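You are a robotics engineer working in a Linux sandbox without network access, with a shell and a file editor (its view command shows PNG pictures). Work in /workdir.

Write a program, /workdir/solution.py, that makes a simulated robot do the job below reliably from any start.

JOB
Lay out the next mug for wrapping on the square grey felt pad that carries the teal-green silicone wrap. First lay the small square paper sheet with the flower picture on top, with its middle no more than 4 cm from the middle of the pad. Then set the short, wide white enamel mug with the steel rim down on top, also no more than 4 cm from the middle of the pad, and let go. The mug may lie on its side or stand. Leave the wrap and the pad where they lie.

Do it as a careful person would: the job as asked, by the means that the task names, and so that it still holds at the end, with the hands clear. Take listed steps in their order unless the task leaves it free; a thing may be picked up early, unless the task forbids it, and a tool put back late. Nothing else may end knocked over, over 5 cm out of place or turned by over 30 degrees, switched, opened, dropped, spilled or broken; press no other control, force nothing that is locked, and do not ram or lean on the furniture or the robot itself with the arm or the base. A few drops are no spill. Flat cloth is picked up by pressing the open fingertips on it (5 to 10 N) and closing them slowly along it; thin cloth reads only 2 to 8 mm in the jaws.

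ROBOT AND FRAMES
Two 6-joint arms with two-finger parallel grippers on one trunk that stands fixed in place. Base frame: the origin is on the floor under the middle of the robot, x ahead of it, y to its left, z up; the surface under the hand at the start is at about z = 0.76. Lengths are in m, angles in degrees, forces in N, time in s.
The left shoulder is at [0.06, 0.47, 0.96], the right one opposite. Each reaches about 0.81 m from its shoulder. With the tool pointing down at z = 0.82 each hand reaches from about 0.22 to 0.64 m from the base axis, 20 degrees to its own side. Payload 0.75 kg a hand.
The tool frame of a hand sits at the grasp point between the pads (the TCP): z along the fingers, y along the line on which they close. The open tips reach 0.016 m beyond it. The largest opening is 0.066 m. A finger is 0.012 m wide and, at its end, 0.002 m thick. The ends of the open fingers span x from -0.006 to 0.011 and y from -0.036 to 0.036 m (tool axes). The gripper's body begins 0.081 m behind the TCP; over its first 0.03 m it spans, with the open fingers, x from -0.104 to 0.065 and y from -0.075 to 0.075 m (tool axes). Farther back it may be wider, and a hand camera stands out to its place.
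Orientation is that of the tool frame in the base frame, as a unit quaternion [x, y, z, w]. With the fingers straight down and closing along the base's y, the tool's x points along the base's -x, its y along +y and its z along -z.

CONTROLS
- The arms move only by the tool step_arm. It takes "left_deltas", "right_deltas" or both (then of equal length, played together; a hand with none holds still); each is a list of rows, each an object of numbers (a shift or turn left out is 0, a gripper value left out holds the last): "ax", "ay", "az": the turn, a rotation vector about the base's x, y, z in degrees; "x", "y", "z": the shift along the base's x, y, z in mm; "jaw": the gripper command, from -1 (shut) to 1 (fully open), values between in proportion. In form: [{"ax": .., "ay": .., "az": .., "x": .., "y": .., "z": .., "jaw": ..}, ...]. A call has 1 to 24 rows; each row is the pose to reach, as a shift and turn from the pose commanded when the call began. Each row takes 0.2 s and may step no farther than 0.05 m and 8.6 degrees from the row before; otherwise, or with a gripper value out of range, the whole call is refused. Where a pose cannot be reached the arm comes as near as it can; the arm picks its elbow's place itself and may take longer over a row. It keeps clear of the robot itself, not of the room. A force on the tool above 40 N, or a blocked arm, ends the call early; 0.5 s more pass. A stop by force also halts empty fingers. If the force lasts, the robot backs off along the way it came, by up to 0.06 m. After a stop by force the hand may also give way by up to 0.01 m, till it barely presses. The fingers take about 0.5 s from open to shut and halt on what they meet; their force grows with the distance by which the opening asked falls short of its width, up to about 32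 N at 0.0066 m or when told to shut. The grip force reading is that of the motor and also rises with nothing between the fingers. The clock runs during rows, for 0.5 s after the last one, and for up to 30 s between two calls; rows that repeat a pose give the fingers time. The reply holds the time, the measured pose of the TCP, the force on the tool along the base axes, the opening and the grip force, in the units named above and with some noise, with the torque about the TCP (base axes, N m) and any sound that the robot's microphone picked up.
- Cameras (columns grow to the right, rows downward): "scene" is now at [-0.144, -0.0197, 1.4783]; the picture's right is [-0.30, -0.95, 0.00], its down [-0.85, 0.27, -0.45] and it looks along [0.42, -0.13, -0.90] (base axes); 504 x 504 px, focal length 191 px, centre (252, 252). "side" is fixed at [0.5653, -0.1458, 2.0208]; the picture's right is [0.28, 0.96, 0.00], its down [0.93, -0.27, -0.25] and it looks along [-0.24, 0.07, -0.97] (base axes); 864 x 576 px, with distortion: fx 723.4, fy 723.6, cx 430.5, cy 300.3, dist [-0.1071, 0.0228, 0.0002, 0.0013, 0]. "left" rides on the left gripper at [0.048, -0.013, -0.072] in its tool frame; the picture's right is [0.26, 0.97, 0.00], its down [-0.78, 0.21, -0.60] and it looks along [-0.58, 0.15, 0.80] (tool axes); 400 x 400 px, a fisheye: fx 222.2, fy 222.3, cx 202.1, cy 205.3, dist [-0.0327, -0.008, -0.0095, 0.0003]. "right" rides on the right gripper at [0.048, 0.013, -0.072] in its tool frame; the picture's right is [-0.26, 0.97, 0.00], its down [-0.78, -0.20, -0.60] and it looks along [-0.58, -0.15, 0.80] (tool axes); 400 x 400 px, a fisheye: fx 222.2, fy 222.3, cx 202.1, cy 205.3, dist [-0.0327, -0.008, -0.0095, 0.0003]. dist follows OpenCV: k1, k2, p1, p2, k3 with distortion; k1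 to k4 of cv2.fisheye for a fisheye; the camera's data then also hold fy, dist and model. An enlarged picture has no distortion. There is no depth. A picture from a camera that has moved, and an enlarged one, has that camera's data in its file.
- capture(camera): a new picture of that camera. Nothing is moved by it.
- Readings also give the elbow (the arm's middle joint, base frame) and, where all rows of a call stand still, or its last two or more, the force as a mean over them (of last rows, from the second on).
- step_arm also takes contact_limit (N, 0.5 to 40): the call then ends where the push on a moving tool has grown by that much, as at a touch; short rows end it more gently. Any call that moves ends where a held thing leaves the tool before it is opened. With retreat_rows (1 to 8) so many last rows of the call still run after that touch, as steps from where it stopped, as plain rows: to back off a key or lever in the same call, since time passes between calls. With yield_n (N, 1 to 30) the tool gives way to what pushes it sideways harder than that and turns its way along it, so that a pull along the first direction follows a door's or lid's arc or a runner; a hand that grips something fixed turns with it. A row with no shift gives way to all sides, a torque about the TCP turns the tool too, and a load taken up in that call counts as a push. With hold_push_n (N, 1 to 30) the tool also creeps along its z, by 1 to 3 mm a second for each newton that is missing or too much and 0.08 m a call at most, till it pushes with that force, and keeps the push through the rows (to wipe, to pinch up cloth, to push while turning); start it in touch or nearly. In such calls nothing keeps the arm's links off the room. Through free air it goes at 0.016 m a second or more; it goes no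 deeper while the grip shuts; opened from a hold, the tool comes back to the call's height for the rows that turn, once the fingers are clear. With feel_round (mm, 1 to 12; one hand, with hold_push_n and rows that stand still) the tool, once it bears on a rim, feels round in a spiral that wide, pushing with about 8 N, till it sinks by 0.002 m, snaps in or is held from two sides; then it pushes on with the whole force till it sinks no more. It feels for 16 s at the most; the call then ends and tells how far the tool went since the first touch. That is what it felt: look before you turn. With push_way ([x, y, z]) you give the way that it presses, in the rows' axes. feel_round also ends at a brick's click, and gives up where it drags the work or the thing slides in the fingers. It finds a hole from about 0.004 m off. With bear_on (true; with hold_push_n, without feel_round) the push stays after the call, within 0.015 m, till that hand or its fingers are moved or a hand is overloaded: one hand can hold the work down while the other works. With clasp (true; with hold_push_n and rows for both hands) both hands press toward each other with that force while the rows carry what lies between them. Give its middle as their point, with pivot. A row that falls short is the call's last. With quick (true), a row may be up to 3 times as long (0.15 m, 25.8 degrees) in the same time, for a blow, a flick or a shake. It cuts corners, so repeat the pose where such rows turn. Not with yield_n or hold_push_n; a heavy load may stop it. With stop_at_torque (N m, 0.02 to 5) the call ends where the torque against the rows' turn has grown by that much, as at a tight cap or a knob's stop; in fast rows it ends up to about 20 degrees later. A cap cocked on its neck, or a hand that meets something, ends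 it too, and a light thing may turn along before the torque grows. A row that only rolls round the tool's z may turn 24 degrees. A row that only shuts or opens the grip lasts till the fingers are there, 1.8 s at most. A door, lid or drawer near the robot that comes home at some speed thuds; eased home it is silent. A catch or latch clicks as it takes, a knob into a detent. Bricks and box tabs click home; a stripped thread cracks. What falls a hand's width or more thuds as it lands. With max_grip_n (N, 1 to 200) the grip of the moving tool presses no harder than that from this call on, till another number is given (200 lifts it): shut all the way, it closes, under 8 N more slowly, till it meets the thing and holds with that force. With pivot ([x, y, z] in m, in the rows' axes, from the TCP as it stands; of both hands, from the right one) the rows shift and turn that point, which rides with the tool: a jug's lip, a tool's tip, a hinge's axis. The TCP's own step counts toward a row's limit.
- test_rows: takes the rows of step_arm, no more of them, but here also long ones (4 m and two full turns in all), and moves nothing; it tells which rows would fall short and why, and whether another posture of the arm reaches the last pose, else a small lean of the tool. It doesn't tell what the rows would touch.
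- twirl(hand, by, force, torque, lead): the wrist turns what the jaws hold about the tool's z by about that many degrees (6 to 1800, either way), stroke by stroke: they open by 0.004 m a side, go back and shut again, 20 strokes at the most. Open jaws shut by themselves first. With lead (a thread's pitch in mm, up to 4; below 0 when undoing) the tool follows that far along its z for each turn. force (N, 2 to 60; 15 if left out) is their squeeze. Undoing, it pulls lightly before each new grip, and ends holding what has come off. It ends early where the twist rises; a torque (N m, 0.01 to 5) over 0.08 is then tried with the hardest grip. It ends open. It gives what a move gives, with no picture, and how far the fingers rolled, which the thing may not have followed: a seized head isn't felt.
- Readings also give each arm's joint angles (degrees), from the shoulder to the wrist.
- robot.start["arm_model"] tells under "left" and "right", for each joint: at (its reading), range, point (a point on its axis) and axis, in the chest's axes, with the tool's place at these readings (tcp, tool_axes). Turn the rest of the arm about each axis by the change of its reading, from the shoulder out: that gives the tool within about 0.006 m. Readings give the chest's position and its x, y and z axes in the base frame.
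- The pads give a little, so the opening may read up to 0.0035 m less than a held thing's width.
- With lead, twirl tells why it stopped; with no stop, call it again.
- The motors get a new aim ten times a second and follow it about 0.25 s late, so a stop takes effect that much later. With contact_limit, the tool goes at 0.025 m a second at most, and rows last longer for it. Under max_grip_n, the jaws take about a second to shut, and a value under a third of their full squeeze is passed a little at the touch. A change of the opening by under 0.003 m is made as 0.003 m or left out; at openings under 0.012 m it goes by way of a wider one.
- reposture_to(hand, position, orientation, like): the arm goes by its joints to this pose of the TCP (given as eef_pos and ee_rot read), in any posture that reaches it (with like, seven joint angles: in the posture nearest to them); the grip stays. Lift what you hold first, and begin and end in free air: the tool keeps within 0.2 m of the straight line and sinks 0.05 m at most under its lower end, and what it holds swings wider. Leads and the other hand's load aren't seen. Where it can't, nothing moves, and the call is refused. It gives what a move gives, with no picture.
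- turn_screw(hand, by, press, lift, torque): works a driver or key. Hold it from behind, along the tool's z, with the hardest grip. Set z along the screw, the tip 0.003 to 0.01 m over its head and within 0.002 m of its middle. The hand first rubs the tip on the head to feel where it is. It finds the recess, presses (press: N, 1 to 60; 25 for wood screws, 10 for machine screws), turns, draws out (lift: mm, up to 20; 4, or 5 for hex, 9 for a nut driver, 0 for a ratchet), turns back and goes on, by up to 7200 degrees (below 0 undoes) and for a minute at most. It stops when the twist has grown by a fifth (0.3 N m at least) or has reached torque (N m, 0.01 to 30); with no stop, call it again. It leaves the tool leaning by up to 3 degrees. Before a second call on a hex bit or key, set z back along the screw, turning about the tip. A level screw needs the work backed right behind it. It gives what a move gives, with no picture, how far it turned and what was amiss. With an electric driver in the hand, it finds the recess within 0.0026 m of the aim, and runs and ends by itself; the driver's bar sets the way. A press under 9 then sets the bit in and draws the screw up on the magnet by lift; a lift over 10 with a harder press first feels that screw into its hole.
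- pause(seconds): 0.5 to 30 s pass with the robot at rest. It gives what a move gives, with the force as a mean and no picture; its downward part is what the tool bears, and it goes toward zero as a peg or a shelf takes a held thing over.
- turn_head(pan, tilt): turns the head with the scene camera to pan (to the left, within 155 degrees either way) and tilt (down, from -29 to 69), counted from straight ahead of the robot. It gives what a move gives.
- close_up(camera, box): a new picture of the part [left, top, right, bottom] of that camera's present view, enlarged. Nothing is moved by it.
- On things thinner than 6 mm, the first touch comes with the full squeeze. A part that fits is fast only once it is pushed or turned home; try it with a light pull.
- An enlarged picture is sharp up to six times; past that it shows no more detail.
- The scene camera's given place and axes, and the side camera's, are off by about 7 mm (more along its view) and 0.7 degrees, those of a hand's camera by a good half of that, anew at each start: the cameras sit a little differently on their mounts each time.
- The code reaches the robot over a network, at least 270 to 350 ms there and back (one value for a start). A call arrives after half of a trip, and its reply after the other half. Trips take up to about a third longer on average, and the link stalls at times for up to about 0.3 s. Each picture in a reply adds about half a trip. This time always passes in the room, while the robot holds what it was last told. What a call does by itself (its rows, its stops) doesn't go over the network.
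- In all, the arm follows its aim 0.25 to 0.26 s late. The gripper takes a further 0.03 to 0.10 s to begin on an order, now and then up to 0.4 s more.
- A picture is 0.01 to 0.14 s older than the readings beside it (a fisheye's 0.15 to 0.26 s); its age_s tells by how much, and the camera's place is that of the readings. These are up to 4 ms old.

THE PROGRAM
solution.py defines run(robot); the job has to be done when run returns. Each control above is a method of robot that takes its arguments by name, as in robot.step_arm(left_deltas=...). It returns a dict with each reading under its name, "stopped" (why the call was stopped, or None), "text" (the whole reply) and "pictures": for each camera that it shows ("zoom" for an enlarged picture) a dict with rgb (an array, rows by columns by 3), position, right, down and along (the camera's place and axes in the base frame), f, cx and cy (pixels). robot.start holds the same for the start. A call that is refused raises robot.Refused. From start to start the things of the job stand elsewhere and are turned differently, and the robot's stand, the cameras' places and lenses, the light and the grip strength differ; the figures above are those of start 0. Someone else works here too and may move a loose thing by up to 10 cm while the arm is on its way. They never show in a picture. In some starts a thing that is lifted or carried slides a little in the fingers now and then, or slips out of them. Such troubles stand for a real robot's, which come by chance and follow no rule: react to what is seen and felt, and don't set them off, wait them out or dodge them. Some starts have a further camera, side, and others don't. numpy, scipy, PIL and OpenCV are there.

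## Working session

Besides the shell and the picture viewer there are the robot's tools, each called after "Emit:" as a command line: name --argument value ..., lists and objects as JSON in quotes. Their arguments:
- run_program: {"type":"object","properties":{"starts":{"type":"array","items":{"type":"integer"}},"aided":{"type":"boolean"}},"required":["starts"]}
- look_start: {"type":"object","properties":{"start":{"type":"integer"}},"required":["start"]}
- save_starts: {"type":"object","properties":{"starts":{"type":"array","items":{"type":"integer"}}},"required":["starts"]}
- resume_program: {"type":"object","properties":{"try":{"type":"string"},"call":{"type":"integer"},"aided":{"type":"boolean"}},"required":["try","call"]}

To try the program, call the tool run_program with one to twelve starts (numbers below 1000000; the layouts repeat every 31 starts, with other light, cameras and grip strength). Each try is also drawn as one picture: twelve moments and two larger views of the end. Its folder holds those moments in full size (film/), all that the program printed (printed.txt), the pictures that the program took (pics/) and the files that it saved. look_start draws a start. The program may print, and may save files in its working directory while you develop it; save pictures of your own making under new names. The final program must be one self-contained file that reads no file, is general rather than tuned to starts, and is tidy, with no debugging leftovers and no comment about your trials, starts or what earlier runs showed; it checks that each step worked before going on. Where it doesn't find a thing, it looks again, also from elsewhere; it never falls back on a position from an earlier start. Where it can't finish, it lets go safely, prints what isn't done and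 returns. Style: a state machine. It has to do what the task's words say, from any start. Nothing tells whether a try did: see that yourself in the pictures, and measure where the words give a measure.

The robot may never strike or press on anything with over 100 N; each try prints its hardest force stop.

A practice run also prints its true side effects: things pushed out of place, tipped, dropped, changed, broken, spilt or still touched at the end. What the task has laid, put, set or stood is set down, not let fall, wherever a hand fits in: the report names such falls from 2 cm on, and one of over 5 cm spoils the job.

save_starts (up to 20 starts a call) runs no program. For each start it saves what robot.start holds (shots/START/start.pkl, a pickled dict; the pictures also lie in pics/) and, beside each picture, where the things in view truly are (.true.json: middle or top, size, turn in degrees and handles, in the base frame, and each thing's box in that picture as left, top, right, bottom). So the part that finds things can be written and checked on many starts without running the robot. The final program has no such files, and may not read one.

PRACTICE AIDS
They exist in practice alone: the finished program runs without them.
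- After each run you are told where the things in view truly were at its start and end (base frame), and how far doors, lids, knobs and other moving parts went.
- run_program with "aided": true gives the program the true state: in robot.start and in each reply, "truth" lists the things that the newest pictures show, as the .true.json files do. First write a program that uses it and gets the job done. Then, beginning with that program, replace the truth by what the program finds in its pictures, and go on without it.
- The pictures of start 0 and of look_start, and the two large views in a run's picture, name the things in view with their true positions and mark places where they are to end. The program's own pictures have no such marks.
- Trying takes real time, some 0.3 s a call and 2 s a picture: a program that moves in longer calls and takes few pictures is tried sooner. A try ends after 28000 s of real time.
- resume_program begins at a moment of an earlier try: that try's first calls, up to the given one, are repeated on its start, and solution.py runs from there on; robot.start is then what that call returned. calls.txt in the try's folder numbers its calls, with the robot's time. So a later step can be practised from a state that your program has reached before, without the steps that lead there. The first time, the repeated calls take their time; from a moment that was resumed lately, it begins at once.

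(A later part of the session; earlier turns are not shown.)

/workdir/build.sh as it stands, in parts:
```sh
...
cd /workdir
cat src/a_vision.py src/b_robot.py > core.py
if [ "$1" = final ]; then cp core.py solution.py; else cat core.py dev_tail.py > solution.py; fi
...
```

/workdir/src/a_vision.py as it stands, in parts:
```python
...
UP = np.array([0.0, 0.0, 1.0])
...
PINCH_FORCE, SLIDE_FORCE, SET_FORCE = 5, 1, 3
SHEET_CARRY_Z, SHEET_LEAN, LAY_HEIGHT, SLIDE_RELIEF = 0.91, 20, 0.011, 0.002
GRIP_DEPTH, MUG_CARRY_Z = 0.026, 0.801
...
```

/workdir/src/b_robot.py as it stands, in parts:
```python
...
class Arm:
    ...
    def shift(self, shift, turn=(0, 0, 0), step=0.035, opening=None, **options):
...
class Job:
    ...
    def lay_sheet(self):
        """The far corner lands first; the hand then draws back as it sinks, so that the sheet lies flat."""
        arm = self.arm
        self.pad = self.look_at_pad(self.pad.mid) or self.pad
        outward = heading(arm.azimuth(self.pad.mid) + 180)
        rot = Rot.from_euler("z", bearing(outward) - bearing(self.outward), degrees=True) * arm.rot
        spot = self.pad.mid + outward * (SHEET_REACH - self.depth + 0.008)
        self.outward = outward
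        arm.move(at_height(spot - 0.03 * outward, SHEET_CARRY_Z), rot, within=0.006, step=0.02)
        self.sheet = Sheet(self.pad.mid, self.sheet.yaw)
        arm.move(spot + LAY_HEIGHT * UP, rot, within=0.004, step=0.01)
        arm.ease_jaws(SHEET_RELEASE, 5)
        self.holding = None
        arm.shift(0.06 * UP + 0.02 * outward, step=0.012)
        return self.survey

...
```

Emit:
run_program --starts '[2022,30]' --aided true

```text
start 2022: the program ran to its end; ended at 48 s after 36 calls; force stops 0; side effects: none; picture: runs/028_start2022/film.png
truly, at the start (base frame, m): coaster transfer sheet middle [0.4, 0.26, 0.761], its own corners [[0.447, 0.312, 0.762], [0.453, 0.213, 0.761], [0.353, 0.207, 0.762], [0.347, 0.307, 0.762]], 100% lying open; pressing pad middle [0.32, -0.056, 0.766], turned 110.0 degrees; enamel mug middle [0.352, -0.3, 0.799], turned -28.0 degrees; teal silicone wrap hook bar middle [0.361, -0.163, 0.776], turned 111.0 degrees; oven glove middle [0.342, 0.821, 0.774], turned -86.0 degrees; coaster blank middle [0.58, -0.57, 0.762], turned -84.0 degrees
truly, at the end (base frame, m): coaster transfer sheet middle [0.316, -0.037, 0.775], its own corners [[0.38, -0.008, 0.776], [0.346, -0.101, 0.776], [0.252, -0.067, 0.776], [0.293, 0.015, 0.779]], 100% lying open; pressing pad middle [0.315, -0.049, 0.766], turned 108.0 degrees; enamel mug middle [0.352, -0.3, 0.799], turned -28.0 degrees; teal silicone wrap hasp middle [0.277, 0.056, 0.786], turned to 124.2 degrees (shut 0.0, open -80.0); teal silicone wrap latch bar middle [0.277, 0.057, 0.776], turned 109.0 degrees; teal silicone wrap middle [0.314, -0.047, 0.774], its own corners [[0.404, -0.126, 0.778], [0.335, 0.07, 0.778], [0.223, 0.031, 0.778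], [0.292, -0.165, 0.778]], 100% lying open; teal silicone wrap hook bar middle [0.352, -0.156, 0.776], turned 109.0 degrees; tumbler lid middle [0.592, 0.138, 0.768], turned -70.0 degrees; coaster blank middle [0.58, -0.57, 0.762], turned -84.0 degrees; butcher paper sheet middle [0.59, -0.166, 0.76], its own corners [[0.572, -0.017, 0.76], [0.47, -0.256, 0.761], [0.609, -0.315, 0.761], [0.71, -0.076, 0.76]], 100% lying open; trivet middle [0.63, -0.42, 0.769], turned -85.0 degrees; steel tumbler middle [0.739, 0.069, 0.802], turned -64.0 degrees
truly, parts that move: tape drum turns from 0 (shut) to 360 (open) degrees: -0 at the start, -0 to -0 on the way, -0 at the end; teal silicone wrap hasp turns from 0 (shut) to -80 (open) degrees: 124.1 at the start, 124.1 to 124.2 on the way, 124.2 at the end; air fryer drawer slides from 0 (shut) to 235 (open) mm: 0 at the start, 0 to 0 on the way, 0 at the end
[-0.00751809 -0.01231697  0.00237825] [ 2.11860531  0.56312113 -0.52641982]
{'x': -38.3, 'y': -329.0, 'z': -4.7, 'az': -22.4} [0.3104, -0.0144, 0.9244] [-9.2, 17.7, -1.7] P [0.32, -0.056, 0.766] [862, 811, 868, 904]
{'x': -11.6, 'y': 22.5, 'z': -125.7, 'ax': 0.8} [0.301, 0.0044, 0.8057] [2.5, -4.0, 5.6] P [0.32, -0.056, 0.766] [776, 775, 776, 785]
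{'x': -2.2, 'y': 3.7, 'z': -7.0, 'ax': 0.6} [0.2991, 0.0077, 0.7996] [1.8, -3.7, 6.1] P [0.32, -0.056, 0.766] [776, 776, 777, 778]
{} [0.2991, 0.0077, 0.7988] [0.7, -4.0, 1.3] P [0.32, -0.055, 0.766] [776, 776, 776, 779]
{'x': -8.6, 'y': 18.0, 'z': 60.0} [0.2879, 0.0287, 0.8385] [8.4, -15.1, -9.0] P [0.315, -0.049, 0.766] [776, 776, 776, 779]
Not done: the sheet is not seen within 4 cm of the pad's middle; the mug is not seen standing within 4 cm of the pad's middle

start 30: the program ran to its end; ended at 47 s after 36 calls; force stops 0; side effects: none; picture: runs/028_start30/film.png
truly, at the start (base frame, m): coaster transfer sheet middle [0.45, 0.21, 0.761], its own corners [[0.497, 0.262, 0.762], [0.503, 0.163, 0.761], [0.403, 0.157, 0.762], [0.397, 0.257, 0.762]], 100% lying open; pressing pad middle [0.387, -0.007, 0.766], turned 164.0 degrees; enamel mug middle [0.328, -0.326, 0.799], turned -62.0 degrees; teal silicone wrap hasp middle [0.28, 0.021, 0.786], turned to 124.1 degrees (shut 0.0, open -80.0); teal silicone wrap latch bar middle [0.28, 0.021, 0.776], turned 165.0 degrees; teal silicone wrap middle [0.387, -0.007, 0.774], its own corners [[0.503, 0.024, 0.778], [0.301, 0.077, 0.778], [0.271, -0.038, 0.778], [0.472, -0.091, 0.778]], 100% lying open; teal silicone wrap hook bar middle [0.498, -0.036, 0.776], turned 165.0 degrees; tumbler lid middle [0.642, 0.088, 0.768], turned -70.0 degrees; butcher paper sheet middle [0.64, -0.216, 0.76], its own corners [[0.622, -0.067, 0.76], [0.52, -0.306, 0.761], [0.659, -0.365, 0.761], [0.76, -0.126, 0.76]], 100% lying open; basket release button middle [0.821, 0.181, 0.95], slid to -0.0 (shut 0.0, open 0.005)
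truly, at the end (base frame, m): coaster transfer sheet middle [0.386, -0.006, 0.775], its own corners [[0.446, 0.03, 0.777], [0.422, -0.067, 0.776], [0.325, -0.042, 0.776], [0.357, 0.043, 0.779]], 100% lying open; pressing pad middle [0.387, -0.007, 0.766], turned 164.0 degrees; enamel mug middle [0.328, -0.326, 0.799], turned -62.0 degrees; teal silicone wrap hasp middle [0.28, 0.022, 0.786], turned to 124.1 degrees (shut 0.0, open -80.0); teal silicone wrap latch bar middle [0.279, 0.022, 0.776], turned 166.0 degrees; teal silicone wrap middle [0.386, -0.006, 0.774], its own corners [[0.502, 0.025, 0.778], [0.301, 0.078, 0.778], [0.271, -0.037, 0.778], [0.472, -0.09, 0.778]], 100% lying open; teal silicone wrap hook bar middle [0.497, -0.035, 0.776], turned 165.0 degrees; tumbler lid middle [0.642, 0.088, 0.768], turned -70.0 degrees; coaster blank middle [0.63, -0.62, 0.762], turned -84.0 degrees; butcher paper sheet middle [0.64, -0.216, 0.76], its own corners [[0.622, -0.067, 0.76], [0.52, -0.306, 0.761], [0.659, -0.365, 0.761], [0.76, -0.126, 0.76]], 100% lying open; trivet middle [0.68, -0.47, 0.769], turned -85.0 degrees; steel tumbler middle [0.789, 0.019, 0.802], turned -64.0 degrees; tumbler transfer paper middle [0.795, 0.017, 0.806], its own corners [[0.734, -0.033, 0.838], [0.75, -0.051, 0.806], [0.881, 0.022, 0.812], [0.863, 0.044, 0.839]], 30% lying open
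truly, parts that move: teal silicone wrap hasp turns from 0 (shut) to -80 (open) degrees: 124.1 at the start, 124.1 to 124.1 on the way, 124.1 at the end; basket release button slides from 0 (shut) to 5 (open) mm: -0 at the start, -0 to -0 on the way, -0 at the end; tape drum turns from 0 (shut) to 360 (open) degrees: -0 at the start, -0 to -0 on the way, -0 at the end; air fryer drawer slides from 0 (shut) to 235 (open) mm: 0 at the start, 0 to 0 on the way, 0 at the end
[-0.01023174 -0.01390218  0.00105572] [ 3.10665896 -0.58542825 -3.21252017]
{'x': -24.4, 'y': -237.8, 'z': -5.2, 'az': -14.9} [0.3765, 0.0287, 0.9281] [-11.0, 16.1, -2.4] P [0.387, -0.007, 0.766] [868, 819, 876, 911]
{'x': 2.3, 'y': -3.5, 'z': -5.2, 'az': -0.8} [0.3774, 0.0241, 0.9231] [-12.9, 16.5, -1.8] P [0.387, -0.007, 0.766] [862, 812, 869, 905]
{'x': -15.1, 'y': 26.1, 'z': -123.2} [0.3642, 0.0461, 0.8068] [2.7, -4.1, 5.9] P [0.387, -0.007, 0.766] [778, 775, 779, 789]
{'x': -1.9, 'y': 4.1, 'z': -6.9, 'ax': 0.5} [0.3623, 0.0504, 0.799] [-0.1, -0.9, 3.9] P [0.387, -0.007, 0.766] [777, 776, 775, 781]
{} [0.3616, 0.0518, 0.7972] [-2.3, 2.6, 3.4] P [0.387, -0.007, 0.766] [777, 776, 776, 779]
{'x': -11.0, 'y': 16.7, 'z': 60.0} [0.3506, 0.0693, 0.8413] [10.4, -14.9, -7.4] P [0.387, -0.007, 0.766] [777, 776, 776, 779]
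Not done: the sheet is not seen within 4 cm of the pad's middle; the mug is not seen standing within 4 cm of the pad's middle
```

```bash
cd /workdir && python - <<'E'
p='src/b_robot.py'; s=open(p).read()
def rep(a,b):
    global s
    assert s.count(a)==1,(s.count(a),a)
    s=s.replace(a,b)
rep('''        arm.shift(0.06 * UP + 0.02 * outward, step=0.012)
''','''        arm.shift(0.02 * UP, step=0.01)
        arm.shift(0.045 * UP + 0.02 * outward, step=0.012)
''')
open(p,'w').write(s)
p='src/a_vision.py'; s=open(p).read()
rep("0.91, 20, 0.011, 0.002","0.91, 20, 0.013, 0.002")
open(p,'w').write(s)
E
./build.sh final; cp solution.py final_v2.py; python -c "print([(n,n%31) for n in (3014,3009,3010,3011,3013,3015,3016,3017,3018,3019,3021,3026)])"
```

```text
[(3014, 7), (3009, 2), (3010, 3), (3011, 4), (3013, 6), (3015, 8), (3016, 9), (3017, 10), (3018, 11), (3019, 12), (3021, 14), (3026, 19)]
```

Emit:
run_program --starts '[3014,3009,3010,3011,3013,3015,3016,3017,3018,3019,3021,3026]'

```text
start 3014: the program ran to its end; ended at 103 s after 73 calls; force stops 0; side effects: none; picture: runs/029_start3014/film.png
truly, at the start (base frame, m): coaster transfer sheet middle [0.4, 0.26, 0.761], its own corners [[0.447, 0.312, 0.762], [0.453, 0.213, 0.761], [0.353, 0.207, 0.762], [0.347, 0.307, 0.762]], 100% lying open; pressing pad middle [0.32, -0.056, 0.766], turned 110.0 degrees; enamel mug middle [0.352, -0.3, 0.799], turned -28.0 degrees; teal silicone wrap hook bar middle [0.361, -0.163, 0.776], turned 111.0 degrees; oven glove middle [0.342, 0.821, 0.774], turned -86.0 degrees; coaster blank middle [0.58, -0.57, 0.762], turned -84.0 degrees
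truly, at the end (base frame, m): coaster transfer sheet middle [0.311, -0.048, 0.775], its own corners [[0.376, -0.02, 0.776], [0.337, -0.113, 0.775], [0.245, -0.074, 0.775], [0.289, 0.005, 0.78]], 100% lying open; pressing pad middle [0.32, -0.056, 0.766], turned 110.0 degrees; enamel mug middle [0.326, -0.056, 0.813], turned -28.0 degrees; coaster blank middle [0.58, -0.57, 0.762], turned -84.0 degrees; oven glove middle [0.342, 0.821, 0.774], turned -86.0 degrees; tape drum middle [0.647, 0.65, 0.825], turned to -0.0 degrees (shut 0.0, open 360.0); narrow heat tape roll middle [0.645, 0.653, 0.824], turned 43.0 degrees; trivet middle [0.63, -0.42, 0.769], turned -85.0 degrees; tape dispenser middle [0.634, 0.638, 0.801], turned 43.0 degrees; teal silicone wrap hook bar middle [0.36, -0.161, 0.776], turned 111.0 degrees
truly, parts that move: tape drum turns from 0 (shut) to 360 (open) degrees: -0 at the start, -0 to -0 on the way, -0 at the end; teal silicone wrap hasp turns from 0 (shut) to -80 (open) degrees: 124.1 at the start, 124.1 to 124.5 on the way, 124.5 at the end; air fryer drawer slides from 0 (shut) to 235 (open) mm: 0 at the start, 0 to 0 on the way, 0 at the end
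Done.

start 3009: the program ran to its end; ended at 111 s after 78 calls; force stops 0; side effects: none; picture: runs/029_start3009/film.png
truly, at the start (base frame, m): coaster transfer sheet middle [0.4, 0.16, 0.761], its own corners [[0.447, 0.212, 0.762], [0.453, 0.113, 0.761], [0.353, 0.107, 0.762], [0.348, 0.207, 0.762]], 100% lying open; pressing pad middle [0.38, -0.089, 0.766], turned -179.0 degrees; enamel mug middle [0.288, -0.385, 0.799], turned -41.0 degrees; butcher paper sheet middle [0.59, -0.266, 0.76], its own corners [[0.572, -0.117, 0.76], [0.47, -0.357, 0.761], [0.608, -0.415, 0.761], [0.71, -0.176, 0.76]], 100% lying open; teal silicone wrap middle [0.38, -0.089, 0.774], its own corners [[0.481, -0.026, 0.778], [0.274, -0.034, 0.778], [0.278, -0.153, 0.778], [0.486, -0.144, 0.778]], 100% lying open; teal silicone wrap hasp middle [0.27, -0.093, 0.786], turned to 124.0 degrees (shut 0.0, open -80.0); teal silicone wrap hook bar middle [0.494, -0.085, 0.776], turned -178.0 degrees; teal silicone wrap latch bar middle [0.269, -0.093, 0.776], turned -178.0 degrees; tumbler lid middle [0.592, 0.038, 0.768], turned -70.0 degrees; trivet middle [0.63, -0.52, 0.769], turned -85.0 degrees; seam tape middle [0.725, -0.086, 0.806], turned -55.0 degrees; steel tumbler middle [0.739, -0.031, 0.802], turned -64.0 degrees; basket release button middle [0.771, 0.131, 0.95], slid to -0.0 (shut 0.0, open 0.005); tumbler transfer paper middle [0.745, -0.034, 0.806], its own corners [[0.684, -0.083, 0.838], [0.7, -0.101, 0.806], [0.831, -0.028, 0.812], [0.813, -0.006, 0.839]], 30% lying open
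truly, at the end (base frame, m): coaster transfer sheet middle [0.374, -0.088, 0.775], its own corners [[0.436, -0.053, 0.777], [0.409, -0.15, 0.777], [0.313, -0.123, 0.775], [0.348, -0.039, 0.777]], 100% lying open; pressing pad middle [0.38, -0.089, 0.766], turned -179.0 degrees; enamel mug middle [0.374, -0.088, 0.813], turned -39.0 degrees; oven glove middle [0.342, 0.721, 0.774], turned -86.0 degrees; narrow heat tape roll middle [0.645, 0.552, 0.824], turned 43.0 degrees; tape drum middle [0.647, 0.55, 0.825], turned to -0.0 degrees (shut 0.0, open 360.0); trivet middle [0.63, -0.52, 0.769], turned -85.0 degrees; coaster blank middle [0.58, -0.67, 0.762], turned -84.0 degrees; tape dispenser middle [0.634, 0.538, 0.801], turned 43.0 degrees
truly, parts that move: teal silicone wrap hasp turns from 0 (shut) to -80 (open) degrees: 124 at the start, 124 to 124.1 on the way, 124.1 at the end; basket release button slides from 0 (shut) to 5 (open) mm: -0 at the start, -0 to -0 on the way, -0 at the end; tape drum turns from 0 (shut) to 360 (open) degrees: -0 at the start, -0 to -0 on the way, -0 at the end; air fryer drawer slides from 0 (shut) to 235 (open) mm: 0 at the start, 0 to 0 on the way, 0 at the end
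grip_mug: the mug has moved
Done.

start 3010: the program ran to its end; ended at 99 s after 68 calls; force stops 0; side effects: none; picture: runs/029_start3010/film.png
truly, at the start (base frame, m): coaster transfer sheet middle [0.4, 0.21, 0.761], its own corners [[0.447, 0.262, 0.762], [0.453, 0.163, 0.761], [0.353, 0.157, 0.762], [0.348, 0.257, 0.762]], 100% lying open; pressing pad middle [0.378, -0.044, 0.766], turned -180.0 degrees; enamel mug middle [0.402, -0.345, 0.799], turned -99.0 degrees; teal silicone wrap hasp middle [0.268, -0.047, 0.786], turned to 124.0 degrees (shut 0.0, open -80.0); teal silicone wrap middle [0.378, -0.044, 0.774], its own corners [[0.48, 0.018, 0.778], [0.272, 0.013, 0.778], [0.275, -0.106, 0.778], [0.483, -0.101, 0.778]], 100% lying open; teal silicone wrap latch bar middle [0.267, -0.047, 0.776], turned -178.0 degrees; teal silicone wrap hook bar middle [0.492, -0.041, 0.776], turned -178.0 degrees; butcher paper sheet middle [0.59, -0.216, 0.76], its own corners [[0.572, -0.067, 0.76], [0.47, -0.307, 0.761], [0.608, -0.365, 0.761], [0.71, -0.126, 0.76]], 100% lying open; tumbler lid middle [0.592, 0.088, 0.768], turned -70.0 degrees
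truly, at the end (base frame, m): coaster transfer sheet middle [0.38, -0.04, 0.775], its own corners [[0.439, -0.001, 0.776], [0.419, -0.099, 0.776], [0.321, -0.079, 0.775], [0.347, 0.011, 0.776]], 100% lying open; pressing pad middle [0.378, -0.044, 0.766], turned -180.0 degrees; enamel mug middle [0.379, -0.049, 0.813], turned -73.0 degrees; oven glove middle [0.342, 0.771, 0.774], turned -86.0 degrees; coaster blank middle [0.58, -0.62, 0.762], turned -84.0 degrees; narrow heat tape roll middle [0.645, 0.602, 0.824], turned 43.0 degrees; tape drum middle [0.647, 0.6, 0.825], turned to -0.0 degrees (shut 0.0, open 360.0); tape dispenser middle [0.634, 0.588, 0.801], turned 43.0 degrees; trivet middle [0.63, -0.47, 0.769], turned -85.0 degrees
truly, parts that move: teal silicone wrap hasp turns from 0 (shut) to -80 (open) degrees: 124 at the start, 124 to 124.1 on the way, 124.1 at the end; tape drum turns from 0 (shut) to 360 (open) degrees: -0 at the start, -0 to -0 on the way, -0 at the end
Done.

start 3011: the program ran to its end; ended at 98 s after 68 calls; force stops 0; side effects: none; picture: runs/029_start3011/film.png
truly, at the start (base frame, m): coaster transfer sheet middle [0.4, 0.21, 0.761], its own corners [[0.447, 0.262, 0.762], [0.453, 0.163, 0.761], [0.353, 0.157, 0.762], [0.348, 0.257, 0.762]], 100% lying open; pressing pad middle [0.349, -0.022, 0.766], turned 171.0 degrees; enamel mug middle [0.335, -0.235, 0.799], turned -18.0 degrees; teal silicone wrap middle [0.349, -0.022, 0.774], its own corners [[0.46, 0.023, 0.778], [0.254, 0.051, 0.778], [0.238, -0.067, 0.778], [0.444, -0.095, 0.778]], 100% lying open; teal silicone wrap hasp middle [0.24, -0.007, 0.786], turned to 124.1 degrees (shut 0.0, open -80.0); teal silicone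 wrap latch bar middle [0.239, -0.007, 0.776], turned 172.0 degrees; teal silicone wrap hook bar middle [0.462, -0.038, 0.776], turned 172.0 degrees; tumbler lid middle [0.592, 0.088, 0.768], turned -70.0 degrees; butcher paper sheet middle [0.59, -0.216, 0.76], its own corners [[0.572, -0.067, 0.76], [0.47, -0.307, 0.761], [0.608, -0.365, 0.761], [0.71, -0.126, 0.76]], 100% lying open
truly, at the end (base frame, m): coaster transfer sheet middle [0.35, -0.021, 0.775], its own corners [[0.413, 0.012, 0.777], [0.382, -0.083, 0.776], [0.287, -0.053, 0.774], [0.325, 0.03, 0.779]], 100% lying open; pressing pad middle [0.349, -0.022, 0.766], turned 171.0 degrees; enamel mug middle [0.354, -0.021, 0.813], turned -24.0 degrees; oven glove middle [0.342, 0.771, 0.774], turned -86.0 degrees; coaster blank middle [0.58, -0.62, 0.762], turned -84.0 degrees; narrow heat tape roll middle [0.645, 0.602, 0.824], turned 43.0 degrees; tape drum middle [0.647, 0.6, 0.825], turned to -0.0 degrees (shut 0.0, open 360.0); tape dispenser middle [0.634, 0.588, 0.801], turned 43.0 degrees; trivet middle [0.63, -0.47, 0.769], turned -85.0 degrees
truly, parts that move: teal silicone wrap hasp turns from 0 (shut) to -80 (open) degrees: 124.1 at the start, 124.1 to 124.1 on the way, 124.1 at the end; tape drum turns from 0 (shut) to 360 (open) degrees: -0 at the start, -0 to -0 on the way, -0 at the end
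Done.

start 3013: the program ran to its end; ended at 120 s after 78 calls; force stops 0; side effects: none; picture: runs/029_start3013/film.png
truly, at the start (base frame, m): coaster transfer sheet middle [0.45, 0.26, 0.761], its own corners [[0.497, 0.312, 0.762], [0.503, 0.213, 0.761], [0.403, 0.207, 0.762], [0.397, 0.307, 0.762]], 100% lying open; pressing pad middle [0.394, 0.032, 0.766], turned -159.0 degrees; enamel mug middle [0.394, -0.197, 0.799], turned -12.0 degrees; teal silicone wrap hasp middle [0.292, -0.01, 0.786], turned to 124.1 degrees (shut 0.0, open -80.0); teal silicone wrap middle [0.394, 0.032, 0.774], its own corners [[0.467, 0.127, 0.778], [0.275, 0.047, 0.778], [0.321, -0.063, 0.778], [0.513, 0.017, 0.778]], 100% lying open; teal silicone wrap latch bar middle [0.291, -0.011, 0.776], turned -157.0 degrees; teal silicone wrap hook bar middle [0.5, 0.076, 0.776], turned -157.0 degrees; butcher paper sheet middle [0.64, -0.166, 0.76], its own corners [[0.622, -0.017, 0.76], [0.52, -0.256, 0.761], [0.659, -0.315, 0.761], [0.76, -0.076, 0.76]], 100% lying open; tumbler lid middle [0.642, 0.138, 0.768], turned -70.0 degrees; steel tumbler middle [0.789, 0.069, 0.802], turned -64.0 degrees; button guard middle [0.82, 0.23, 0.956], slid to 0.0 (shut 0.0, open 0.022); basket release button middle [0.821, 0.231, 0.95], slid to -0.0 (shut 0.0, open 0.005)
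truly, at the end (base frame, m): coaster transfer sheet middle [0.389, 0.03, 0.775], its own corners [[0.449, 0.067, 0.776], [0.425, -0.03, 0.776], [0.328, -0.006, 0.776], [0.359, 0.081, 0.776]], 100% lying open; pressing pad middle [0.394, 0.032, 0.766], turned -159.0 degrees; enamel mug middle [0.396, 0.027, 0.813], turned -12.0 degrees; coaster blank middle [0.63, -0.57, 0.762], turned -84.0 degrees; oven glove middle [0.392, 0.821, 0.774], turned -86.0 degrees; trivet middle [0.68, -0.42, 0.769], turned -85.0 degrees; narrow heat tape roll middle [0.695, 0.653, 0.824], turned 43.0 degrees; tape drum middle [0.697, 0.65, 0.825], turned to -0.0 degrees (shut 0.0, open 360.0)
truly, parts that move: teal silicone wrap hasp turns from 0 (shut) to -80 (open) degrees: 124.1 at the start, 124.1 to 124.2 on the way, 124.2 at the end; button guard slides from 0 (shut) to 22 (open) mm: 0 at the start, 0 to 0 on the way, 0 at the end; basket release button slides from 0 (shut) to 5 (open) mm: -0 at the start, -0 to -0 on the way, -0 at the end; tape drum turns from 0 (shut) to 360 (open) degrees: -0 at the start, -0 to -0 on the way, -0 at the end; air fryer drawer slides from 0 (shut) to 235 (open) mm: 0 at the start, 0 to 0 on the way, 0 at the end
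grip_mug: the mug has moved
Done.

start 3015: the program ran to its end; ended at 95 s after 68 calls; force stops 0; side effects: none; picture: runs/029_start3015/film.png
truly, at the start (base frame, m): coaster transfer sheet middle [0.4, 0.16, 0.761], its own corners [[0.447, 0.212, 0.762], [0.453, 0.113, 0.761], [0.353, 0.107, 0.762], [0.348, 0.207, 0.762]], 100% lying open; pressing pad middle [0.348, -0.081, 0.766], turned 170.0 degrees; enamel mug middle [0.273, -0.361, 0.799], turned 98.0 degrees; teal silicone wrap middle [0.348, -0.081, 0.774], its own corners [[0.46, -0.039, 0.778], [0.255, -0.005, 0.778], [0.236, -0.123, 0.778], [0.441, -0.157, 0.778]], 100% lying open; teal silicone wrap hasp middle [0.24, -0.063, 0.786], turned to 124.1 degrees (shut 0.0, open -80.0); teal silicone wrap latch bar middle [0.238, -0.063, 0.776], turned 171.0 degrees; teal silicone wrap hook bar middle [0.461, -0.1, 0.776], turned 171.0 degrees; tumbler lid middle [0.592, 0.038, 0.768], turned -70.0 degrees; butcher paper sheet middle [0.59, -0.266, 0.76], its own corners [[0.572, -0.117, 0.76], [0.47, -0.357, 0.761], [0.608, -0.415, 0.761], [0.71, -0.176, 0.76]], 100% lying open; trivet middle [0.63, -0.52, 0.769], turned -85.0 degrees; steel tumbler middle [0.739, -0.031, 0.802], turned -64.0 degrees; tumbler transfer paper middle [0.745, -0.034, 0.806], its own corners [[0.684, -0.083, 0.838], [0.7, -0.101, 0.806], [0.831, -0.028, 0.812], [0.813, -0.006, 0.839]], 30% lying open; button guard middle [0.77, 0.13, 0.956], slid to 0.0 (shut 0.0, open 0.022); basket release button middle [0.771, 0.131, 0.95], slid to -0.0 (shut 0.0, open 0.005)
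truly, at the end (base frame, m): coaster transfer sheet middle [0.343, -0.077, 0.775], its own corners [[0.407, -0.046, 0.776], [0.374, -0.14, 0.775], [0.279, -0.107, 0.775], [0.32, -0.025, 0.781]], 100% lying open; pressing pad middle [0.348, -0.081, 0.766], turned 170.0 degrees; enamel mug middle [0.341, -0.075, 0.813], turned 94.0 degrees; oven glove middle [0.342, 0.721, 0.774], turned -86.0 degrees; narrow heat tape roll middle [0.645, 0.552, 0.824], turned 43.0 degrees; tape drum middle [0.647, 0.55, 0.825], turned to -0.0 degrees (shut 0.0, open 360.0); trivet middle [0.63, -0.52, 0.769], turned -85.0 degrees; tape dispenser middle [0.634, 0.538, 0.801], turned 43.0 degrees; coaster blank middle [0.58, -0.67, 0.762], turned -84.0 degrees
truly, parts that move: teal silicone wrap hasp turns from 0 (shut) to -80 (open) degrees: 124.1 at the start, 124.1 to 124.1 on the way, 124.1 at the end; button guard slides from 0 (shut) to 22 (open) mm: 0 at the start, 0 to 0 on the way, 0 at the end; basket release button slides from 0 (shut) to 5 (open) mm: -0 at the start, -0 to -0 on the way, -0 at the end; tape drum turns from 0 (shut) to 360 (open) degrees: -0 at the start, -0 to -0 on the way, -0 at the end
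Done.

start 3016: the program ran to its end; ended at 99 s after 69 calls; force stops 0; side effects: none; picture: runs/029_start3016/film.png
truly, at the start (base frame, m): coaster transfer sheet middle [0.4, 0.21, 0.761], its own corners [[0.447, 0.262, 0.762], [0.453, 0.163, 0.761], [0.353, 0.157, 0.762], [0.348, 0.257, 0.762]], 100% lying open; pressing pad middle [0.387, 0.013, 0.766], turned 1.0 degrees; enamel mug middle [0.268, -0.225, 0.799], turned -39.0 degrees; teal silicone wrap hook bar middle [0.273, 0.009, 0.776], turned 2.0 degrees; teal silicone wrap middle [0.387, 0.013, 0.774], its own corners [[0.285, -0.05, 0.778], [0.493, -0.043, 0.778], [0.489, 0.076, 0.778], [0.281, 0.069, 0.778]], 100% lying open; teal silicone wrap hasp middle [0.497, 0.016, 0.786], turned to 124.0 degrees (shut 0.0, open -80.0); teal silicone wrap latch bar middle [0.498, 0.016, 0.776], turned 2.0 degrees; tumbler lid middle [0.592, 0.088, 0.768], turned -70.0 degrees; butcher paper sheet middle [0.59, -0.216, 0.76], its own corners [[0.572, -0.067, 0.76], [0.47, -0.307, 0.761], [0.608, -0.365, 0.761], [0.71, -0.126, 0.76]], 100% lying open; button guard middle [0.77, 0.18, 0.956], slid to 0.0 (shut 0.0, open 0.022); basket release button middle [0.771, 0.181, 0.95], slid to -0.0 (shut 0.0, open 0.005); air fryer timer dial middle [0.797, 0.242, 1.045], turned to 0.0 degrees (shut 0.0, open 300.0)
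truly, at the end (base frame, m): coaster transfer sheet middle [0.372, 0.001, 0.775], its own corners [[0.43, 0.041, 0.776], [0.412, -0.058, 0.776], [0.313, -0.039, 0.776], [0.337, 0.052, 0.774]], 100% lying open; pressing pad middle [0.387, 0.013, 0.766], turned 1.0 degrees; enamel mug middle [0.381, 0.01, 0.813], turned -40.0 degrees; oven glove middle [0.342, 0.771, 0.774], turned -86.0 degrees; coaster blank middle [0.58, -0.62, 0.762], turned -84.0 degrees; narrow heat tape roll middle [0.645, 0.602, 0.824], turned 43.0 degrees; tape drum middle [0.647, 0.6, 0.825], turned to -0.0 degrees (shut 0.0, open 360.0); trivet middle [0.63, -0.47, 0.769], turned -85.0 degrees; tape dispenser middle [0.634, 0.588, 0.801], turned 43.0 degrees
truly, parts that move: teal silicone wrap hasp turns from 0 (shut) to -80 (open) degrees: 124 at the start, 124 to 124.1 on the way, 124.1 at the end; button guard slides from 0 (shut) to 22 (open) mm: 0 at the start, 0 to 0 on the way, 0 at the end; basket release button slides from 0 (shut) to 5 (open) mm: -0 at the start, -0 to -0 on the way, -0 at the end; air fryer timer dial turns from 0 (shut) to 300 (open) degrees: 0 at the start, 0 to 0 on the way, 0 at the end; tape drum turns from 0 (shut) to 360 (open) degrees: -0 at the start, -0 to -0 on the way, -0 at the end
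Done.

start 3017: the program ran to its end; ended at 116 s after 80 calls; force stops 0; side effects: none; picture: runs/029_start3017/film.png
truly, at the start (base frame, m): coaster transfer sheet middle [0.45, 0.21, 0.761], its own corners [[0.497, 0.262, 0.762], [0.503, 0.163, 0.761], [0.403, 0.157, 0.762], [0.398, 0.257, 0.762]], 100% lying open; pressing pad middle [0.403, -0.042, 0.766], turned -163.0 degrees; enamel mug middle [0.455, -0.368, 0.799], turned -100.0 degrees; teal silicone wrap middle [0.403, -0.042, 0.774], its own corners [[0.484, 0.046, 0.778], [0.286, -0.017, 0.778], [0.322, -0.13, 0.778], [0.52, -0.067, 0.778]], 100% lying open; teal silicone wrap hasp middle [0.298, -0.075, 0.786], turned to 124.0 degrees (shut 0.0, open -80.0); teal silicone wrap latch bar middle [0.297, -0.076, 0.776], turned -162.0 degrees; teal silicone wrap hook bar middle [0.512, -0.007, 0.776], turned -162.0 degrees; tumbler lid middle [0.642, 0.088, 0.768], turned -70.0 degrees; butcher paper sheet middle [0.64, -0.216, 0.76], its own corners [[0.622, -0.067, 0.76], [0.52, -0.307, 0.761], [0.658, -0.365, 0.761], [0.76, -0.126, 0.76]], 100% lying open
truly, at the end (base frame, m): coaster transfer sheet middle [0.407, -0.031, 0.775], its own corners [[0.465, 0.008, 0.776], [0.445, -0.09, 0.776], [0.348, -0.07, 0.775], [0.375, 0.016, 0.777]], 100% lying open; pressing pad middle [0.403, -0.042, 0.766], turned -163.0 degrees; enamel mug middle [0.4, -0.04, 0.813], turned -55.0 degrees; oven glove middle [0.392, 0.771, 0.774], turned -86.0 degrees; coaster blank middle [0.63, -0.62, 0.762], turned -84.0 degrees; narrow heat tape roll middle [0.695, 0.602, 0.824], turned 43.0 degrees; tape drum middle [0.697, 0.6, 0.825], turned to -0.0 degrees (shut 0.0, open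 360.0); trivet middle [0.68, -0.47, 0.769], turned -85.0 degrees; tape dispenser middle [0.684, 0.588, 0.801], turned 43.0 degrees
truly, parts that move: teal silicone wrap hasp turns from 0 (shut) to -80 (open) degrees: 124 at the start, 124 to 124.1 on the way, 124.1 at the end; tape drum turns from 0 (shut) to 360 (open) degrees: -0 at the start, -0 to -0 on the way, -0 at the end; basket release button slides from 0 (shut) to 5 (open) mm: -0 at the start, -0 to -0 on the way, -0 at the end; button guard slides from 0 (shut) to 22 (open) mm: 0 at the start, 0 to 0 on the way, 0 at the end; air fryer drawer slides from 0 (shut) to 235 (open) mm: 0 at the start, 0 to 0 on the way, 0 at the end
grip_mug: the mug has moved
Done.

start 3018: the program ran to its end; ended at 368 s after 268 calls; force stops 0; side effects: none; picture: runs/029_start3018/film.png
truly, at the start (base frame, m): coaster transfer sheet middle [0.4, 0.26, 0.761], its own corners [[0.447, 0.312, 0.762], [0.453, 0.213, 0.761], [0.353, 0.207, 0.762], [0.348, 0.307, 0.762]], 100% lying open; pressing pad middle [0.335, 0.044, 0.766], turned 8.0 degrees; enamel mug middle [0.381, -0.334, 0.799], turned -62.0 degrees; teal silicone wrap hasp middle [0.444, 0.06, 0.786], turned to 124.1 degrees (shut 0.0, open -80.0); teal silicone wrap middle [0.335, 0.044, 0.774], its own corners [[0.241, -0.03, 0.778], [0.447, 0.001, 0.778], [0.429, 0.118, 0.778], [0.223, 0.087, 0.778]], 100% lying open; teal silicone wrap latch bar middle [0.445, 0.061, 0.776], turned 9.0 degrees; teal silicone wrap hook bar middle [0.222, 0.027, 0.776], turned 9.0 degrees; tumbler lid middle [0.592, 0.138, 0.768], turned -70.0 degrees; butcher paper sheet middle [0.59, -0.166, 0.76], its own corners [[0.572, -0.017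, 0.76], [0.47, -0.257, 0.761], [0.609, -0.315, 0.761], [0.71, -0.076, 0.76]], 100% lying open; button guard middle [0.77, 0.23, 0.956], slid to 0.0 (shut 0.0, open 0.022); basket release button middle [0.771, 0.231, 0.95], slid to -0.0 (shut 0.0, open 0.005)
truly, at the end (base frame, m): coaster transfer sheet middle [0.344, 0.083, 0.779], its own corners [[0.405, 0.114, 0.793], [0.376, 0.021, 0.775], [0.281, 0.053, 0.775], [0.315, 0.12, 0.805]], 95% lying open; pressing pad middle [0.335, 0.043, 0.766], turned 8.0 degrees; enamel mug middle [0.335, 0.045, 0.813], turned -59.0 degrees; coaster blank middle [0.58, -0.57, 0.762], turned -84.0 degrees; oven glove middle [0.342, 0.821, 0.774], turned -86.0 degrees; narrow heat tape roll middle [0.645, 0.652, 0.824], turned 43.0 degrees; tape drum middle [0.647, 0.65, 0.825], turned to -0.0 degrees (shut 0.0, open 360.0); tape dispenser middle [0.634, 0.638, 0.801], turned 43.0 degrees; trivet middle [0.63, -0.42, 0.769], turned -85.0 degrees; transfer sheet box middle [0.704, 0.541, 0.783], turned 43.0 degrees
truly, parts that move: teal silicone wrap hasp turns from 0 (shut) to -80 (open) degrees: 124.1 at the start, 124.1 to 124.6 on the way, 124.6 at the end; button guard slides from 0 (shut) to 22 (open) mm: 0 at the start, 0 to 0 on the way, 0 at the end; basket release button slides from 0 (shut) to 5 (open) mm: -0 at the start, -0 to -0 on the way, -0 at the end; tape drum turns from 0 (shut) to 360 (open) degrees: -0 at the start, -0 to -0 on the way, -0 at the end; air fryer drawer slides from 0 (shut) to 235 (open) mm: 0 at the start, 0 to 0 on the way, 0 at the end; air fryer timer dial turns from 0 (shut) to 300 (open) degrees: 0 at the start, 0 to 0 on the way, 0 at the end
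Not done: the sheet is not seen within 4 cm of the pad's middle

start 3019: the program ran to its end; ended at 99 s after 67 calls; force stops 0; side effects: none; picture: runs/029_start3019/film.png
truly, at the start (base frame, m): coaster transfer sheet middle [0.45, 0.26, 0.761], its own corners [[0.497, 0.312, 0.762], [0.503, 0.213, 0.761], [0.403, 0.207, 0.762], [0.398, 0.307, 0.762]], 100% lying open; pressing pad middle [0.399, 0.026, 0.766], turned -14.0 degrees; enamel mug middle [0.375, -0.217, 0.799], turned -47.0 degrees; teal silicone wrap middle [0.399, 0.026, 0.774], its own corners [[0.285, -0.01, 0.778], [0.488, -0.055, 0.778], [0.513, 0.062, 0.778], [0.31, 0.106, 0.778]], 100% lying open; teal silicone wrap hasp middle [0.507, 0.002, 0.786], turned to 124.1 degrees (shut 0.0, open -80.0); teal silicone wrap latch bar middle [0.507, 0.002, 0.776], turned -12.0 degrees; teal silicone wrap hook bar middle [0.287, 0.051, 0.776], turned -12.0 degrees; butcher paper sheet middle [0.64, -0.166, 0.76], its own corners [[0.622, -0.017, 0.76], [0.52, -0.257, 0.761], [0.659, -0.315, 0.761], [0.76, -0.076, 0.76]], 100% lying open; tumbler lid middle [0.642, 0.138, 0.768], turned -70.0 degrees; trivet middle [0.68, -0.42, 0.769], turned -85.0 degrees
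truly, at the end (base frame, m): coaster transfer sheet middle [0.399, 0.029, 0.775], its own corners [[0.452, 0.076, 0.776], [0.446, -0.024, 0.776], [0.346, -0.017, 0.775], [0.362, 0.072, 0.779]], 100% lying open; pressing pad middle [0.399, 0.026, 0.766], turned -14.0 degrees; enamel mug middle [0.405, 0.024, 0.813], turned -41.0 degrees; coaster blank middle [0.63, -0.57, 0.762], turned -84.0 degrees; oven glove middle [0.392, 0.821, 0.774], turned -86.0 degrees; trivet middle [0.68, -0.42, 0.769], turned -85.0 degrees; narrow heat tape roll middle [0.695, 0.652, 0.824], turned 43.0 degrees; tape drum middle [0.697, 0.65, 0.825], turned to -0.0 degrees (shut 0.0, open 360.0)
truly, parts that move: teal silicone wrap hasp turns from 0 (shut) to -80 (open) degrees: 124.1 at the start, 124.1 to 124.1 on the way, 124.1 at the end; tape drum turns from 0 (shut) to 360 (open) degrees: -0 at the start, -0 to -0 on the way, -0 at the end; basket release button slides from 0 (shut) to 5 (open) mm: -0 at the start, -0 to -0 on the way, -0 at the end; air fryer drawer slides from 0 (shut) to 235 (open) mm: 0 at the start, 0 to 0 on the way, 0 at the end; button guard slides from 0 (shut) to 22 (open) mm: 0 at the start, 0 to 0 on the way, 0 at the end
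Done.

start 3021: the program ran to its end; ended at 102 s after 67 calls; force stops 0; side effects: none; picture: runs/029_start3021/film.png
truly, at the start (base frame, m): coaster transfer sheet middle [0.4, 0.26, 0.761], its own corners [[0.447, 0.312, 0.762], [0.453, 0.213, 0.761], [0.353, 0.207, 0.762], [0.347, 0.307, 0.762]], 100% lying open; pressing pad middle [0.325, -0.003, 0.766], turned 8.0 degrees; enamel mug middle [0.271, -0.233, 0.799], turned -92.0 degrees; teal silicone wrap middle [0.325, -0.003, 0.774], its own corners [[0.231, -0.078, 0.778], [0.437, -0.046, 0.778], [0.419, 0.072, 0.778], [0.213, 0.04, 0.778]], 100% lying open; teal silicone wrap hasp middle [0.434, 0.014, 0.786], turned to 124.0 degrees (shut 0.0, open -80.0); teal silicone wrap latch bar middle [0.435, 0.014, 0.776], turned 9.0 degrees; teal silicone wrap hook bar middle [0.212, -0.02, 0.776], turned 9.0 degrees; tumbler lid middle [0.592, 0.138, 0.768], turned -70.0 degrees; butcher paper sheet middle [0.59, -0.166, 0.76], its own corners [[0.572, -0.017, 0.76], [0.47, -0.256, 0.761], [0.609, -0.315, 0.761], [0.71, -0.076, 0.76]], 100% lying open
truly, at the end (base frame, m): coaster transfer sheet middle [0.325, -0.006, 0.775], its own corners [[0.387, 0.028, 0.776], [0.358, -0.068, 0.776], [0.263, -0.039, 0.776], [0.299, 0.044, 0.776]], 100% lying open; pressing pad middle [0.325, -0.003, 0.766], turned 8.0 degrees; enamel mug middle [0.33, -0.005, 0.813], turned -59.0 degrees; coaster blank middle [0.58, -0.57, 0.762], turned -84.0 degrees; oven glove middle [0.342, 0.821, 0.774], turned -86.0 degrees; tape drum middle [0.647, 0.65, 0.825], turned to -0.0 degrees (shut 0.0, open 360.0); narrow heat tape roll middle [0.645, 0.653, 0.824], turned 43.0 degrees; tape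 dispenser middle [0.634, 0.638, 0.801], turned 43.0 degrees; trivet middle [0.63, -0.42, 0.769], turned -85.0 degrees
truly, parts that move: teal silicone wrap hasp turns from 0 (shut) to -80 (open) degrees: 124 at the start, 124 to 124.1 on the way, 124.1 at the end; tape drum turns from 0 (shut) to 360 (open) degrees: -0 at the start, -0 to -0 on the way, -0 at the end; basket release button slides from 0 (shut) to 5 (open) mm: -0 at the start, -0 to -0 on the way, -0 at the end; button guard slides from 0 (shut) to 22 (open) mm: 0 at the start, 0 to 0 on the way, 0 at the end; air fryer drawer slides from 0 (shut) to 235 (open) mm: 0 at the start, 0 to 0 on the way, 0 at the end
Done.

start 3026: the program ran to its end; ended at 106 s after 69 calls; force stops 0; side effects: none; picture: runs/029_start3026/film.png
truly, at the start (base frame, m): coaster transfer sheet middle [0.45, 0.21, 0.761], its own corners [[0.497, 0.262, 0.762], [0.503, 0.163, 0.761], [0.403, 0.157, 0.762], [0.398, 0.257, 0.762]], 100% lying open; pressing pad middle [0.438, -0.029, 0.766], turned 177.0 degrees; enamel mug middle [0.41, -0.363, 0.799], turned -13.0 degrees; teal silicone wrap hasp middle [0.328, -0.025, 0.786], turned to 124.0 degrees (shut 0.0, open -80.0); teal silicone wrap latch bar middle [0.327, -0.025, 0.776], turned 178.0 degrees; teal silicone wrap middle [0.438, -0.029, 0.774], its own corners [[0.544, 0.027, 0.778], [0.336, 0.034, 0.778], [0.332, -0.085, 0.778], [0.54, -0.092, 0.778]], 100% lying open; teal silicone wrap hook bar middle [0.552, -0.033, 0.776], turned 178.0 degrees; tumbler lid middle [0.642, 0.088, 0.768], turned -70.0 degrees; butcher paper sheet middle [0.64, -0.216, 0.76], its own corners [[0.622, -0.067, 0.76], [0.52, -0.307, 0.761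], [0.658, -0.365, 0.761], [0.76, -0.126, 0.76]], 100% lying open
truly, at the end (base frame, m): coaster transfer sheet middle [0.44, -0.033, 0.775], its own corners [[0.494, 0.012, 0.776], [0.484, -0.088, 0.776], [0.384, -0.077, 0.775], [0.404, 0.012, 0.778]], 100% lying open; pressing pad middle [0.438, -0.029, 0.766], turned 177.0 degrees; enamel mug middle [0.449, -0.025, 0.813], turned -18.0 degrees; oven glove middle [0.392, 0.771, 0.774], turned -86.0 degrees; coaster blank middle [0.63, -0.62, 0.762], turned -84.0 degrees; narrow heat tape roll middle [0.695, 0.602, 0.824], turned 43.0 degrees; tape drum middle [0.697, 0.6, 0.825], turned to -0.0 degrees (shut 0.0, open 360.0); trivet middle [0.68, -0.47, 0.769], turned -85.0 degrees; tape dispenser middle [0.684, 0.588, 0.801], turned 43.0 degrees
truly, parts that move: teal silicone wrap hasp turns from 0 (shut) to -80 (open) degrees: 124 at the start, 124 to 124.1 on the way, 124.1 at the end; tape drum turns from 0 (shut) to 360 (open) degrees: -0 at the start, -0 to -0 on the way, -0 at the end; air fryer drawer slides from 0 (shut) to 235 (open) mm: 0 at the start, 0 to 0 on the way, 0 at the end
Done.
```

```bash
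cd /workdir && ls && ls runs | tail -20 && ls runs/029_start3018 runs/029_start3018/* | head -100
```

```text
__pycache__
base.py
build.sh
claims
core.py
dev_drop.py
dev_pinch.py
dev_tail.py
dv.py
e1.py
e2.py
e3.py
final_v1.py
final_v2.py
geo.py
harness.py
lay.py
mont.py
mx.py
mz.py
pics
pin.sh
runs
shots
show.sh
solution.py
src
src_v1
src_v2
start0
summ.py
t1.py
t2.py
th.py
tsum.py
tv1.py
vis.py
x_close.py
x_sl2.py
x_slide.py
027_start2031
027_start2032
027_start2033
027_start2037
027_start2040
027_start2044
028_start2022
028_start30
029_start3009
029_start3010
029_start3011
029_start3013
029_start3014
029_start3015
029_start3016
029_start3017
029_start3018
029_start3019
029_start3021
029_start3026
runs/029_start3018/calls.txt
runs/029_start3018/film.png
runs/029_start3018/printed.txt
runs/029_start3018/solution.py

runs/029_start3018:
calls.txt
film
film.png
pics
printed.txt
solution.py

runs/029_start3018/film:
00_0s.png
01_18s.png
02_38s.png
03_62s.png
04_85s.png
05_106s.png
06_135s.png
07_160s.png
08_202s.png
09_254s.png
10_300s.png
11_368s.png

runs/029_start3018/pics:
000_left.json
000_left.png
000_right.json
000_right.png
000_scene.json
000_scene.png
000_side.json
000_side.png
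005_scene.json
005_scene.png
006_zoom.json
006_zoom.png
007_zoom.json
007_zoom.png
008_zoom.json
008_zoom.png
009_zoom.json
009_zoom.png
010_left.json
010_left.png
013_left.json
013_left.png
014_zoom.json
014_zoom.png
016_left.json
016_left.png
019_left.json
019_left.png
022_left.json
022_left.png
028_zoom.json
028_zoom.png
029_zoom.json
029_zoom.png
040_zoom.json
040_zoom.png
041_zoom.json
041_zoom.png
043_zoom.json
043_zoom.png
044_zoom.json
044_zoom.png
045_right.json
045_right.png
047_right.json
047_right.png
050_right.json
050_right.png
053_right.json
053_right.png
055_right.json
055_right.png
062_right.json
062_right.png
063_zoom.json
063_zoom.png
067_right.json
067_right.png
070_right.json
070_right.png
081_zoom.json
081_zoom.png
082_zoom.json
082_zoom.png
083_zoom.json
083_zoom.png
084_left.json
084_left.png
087_left.json
087_left.png
089_left.json
089_left.png
```

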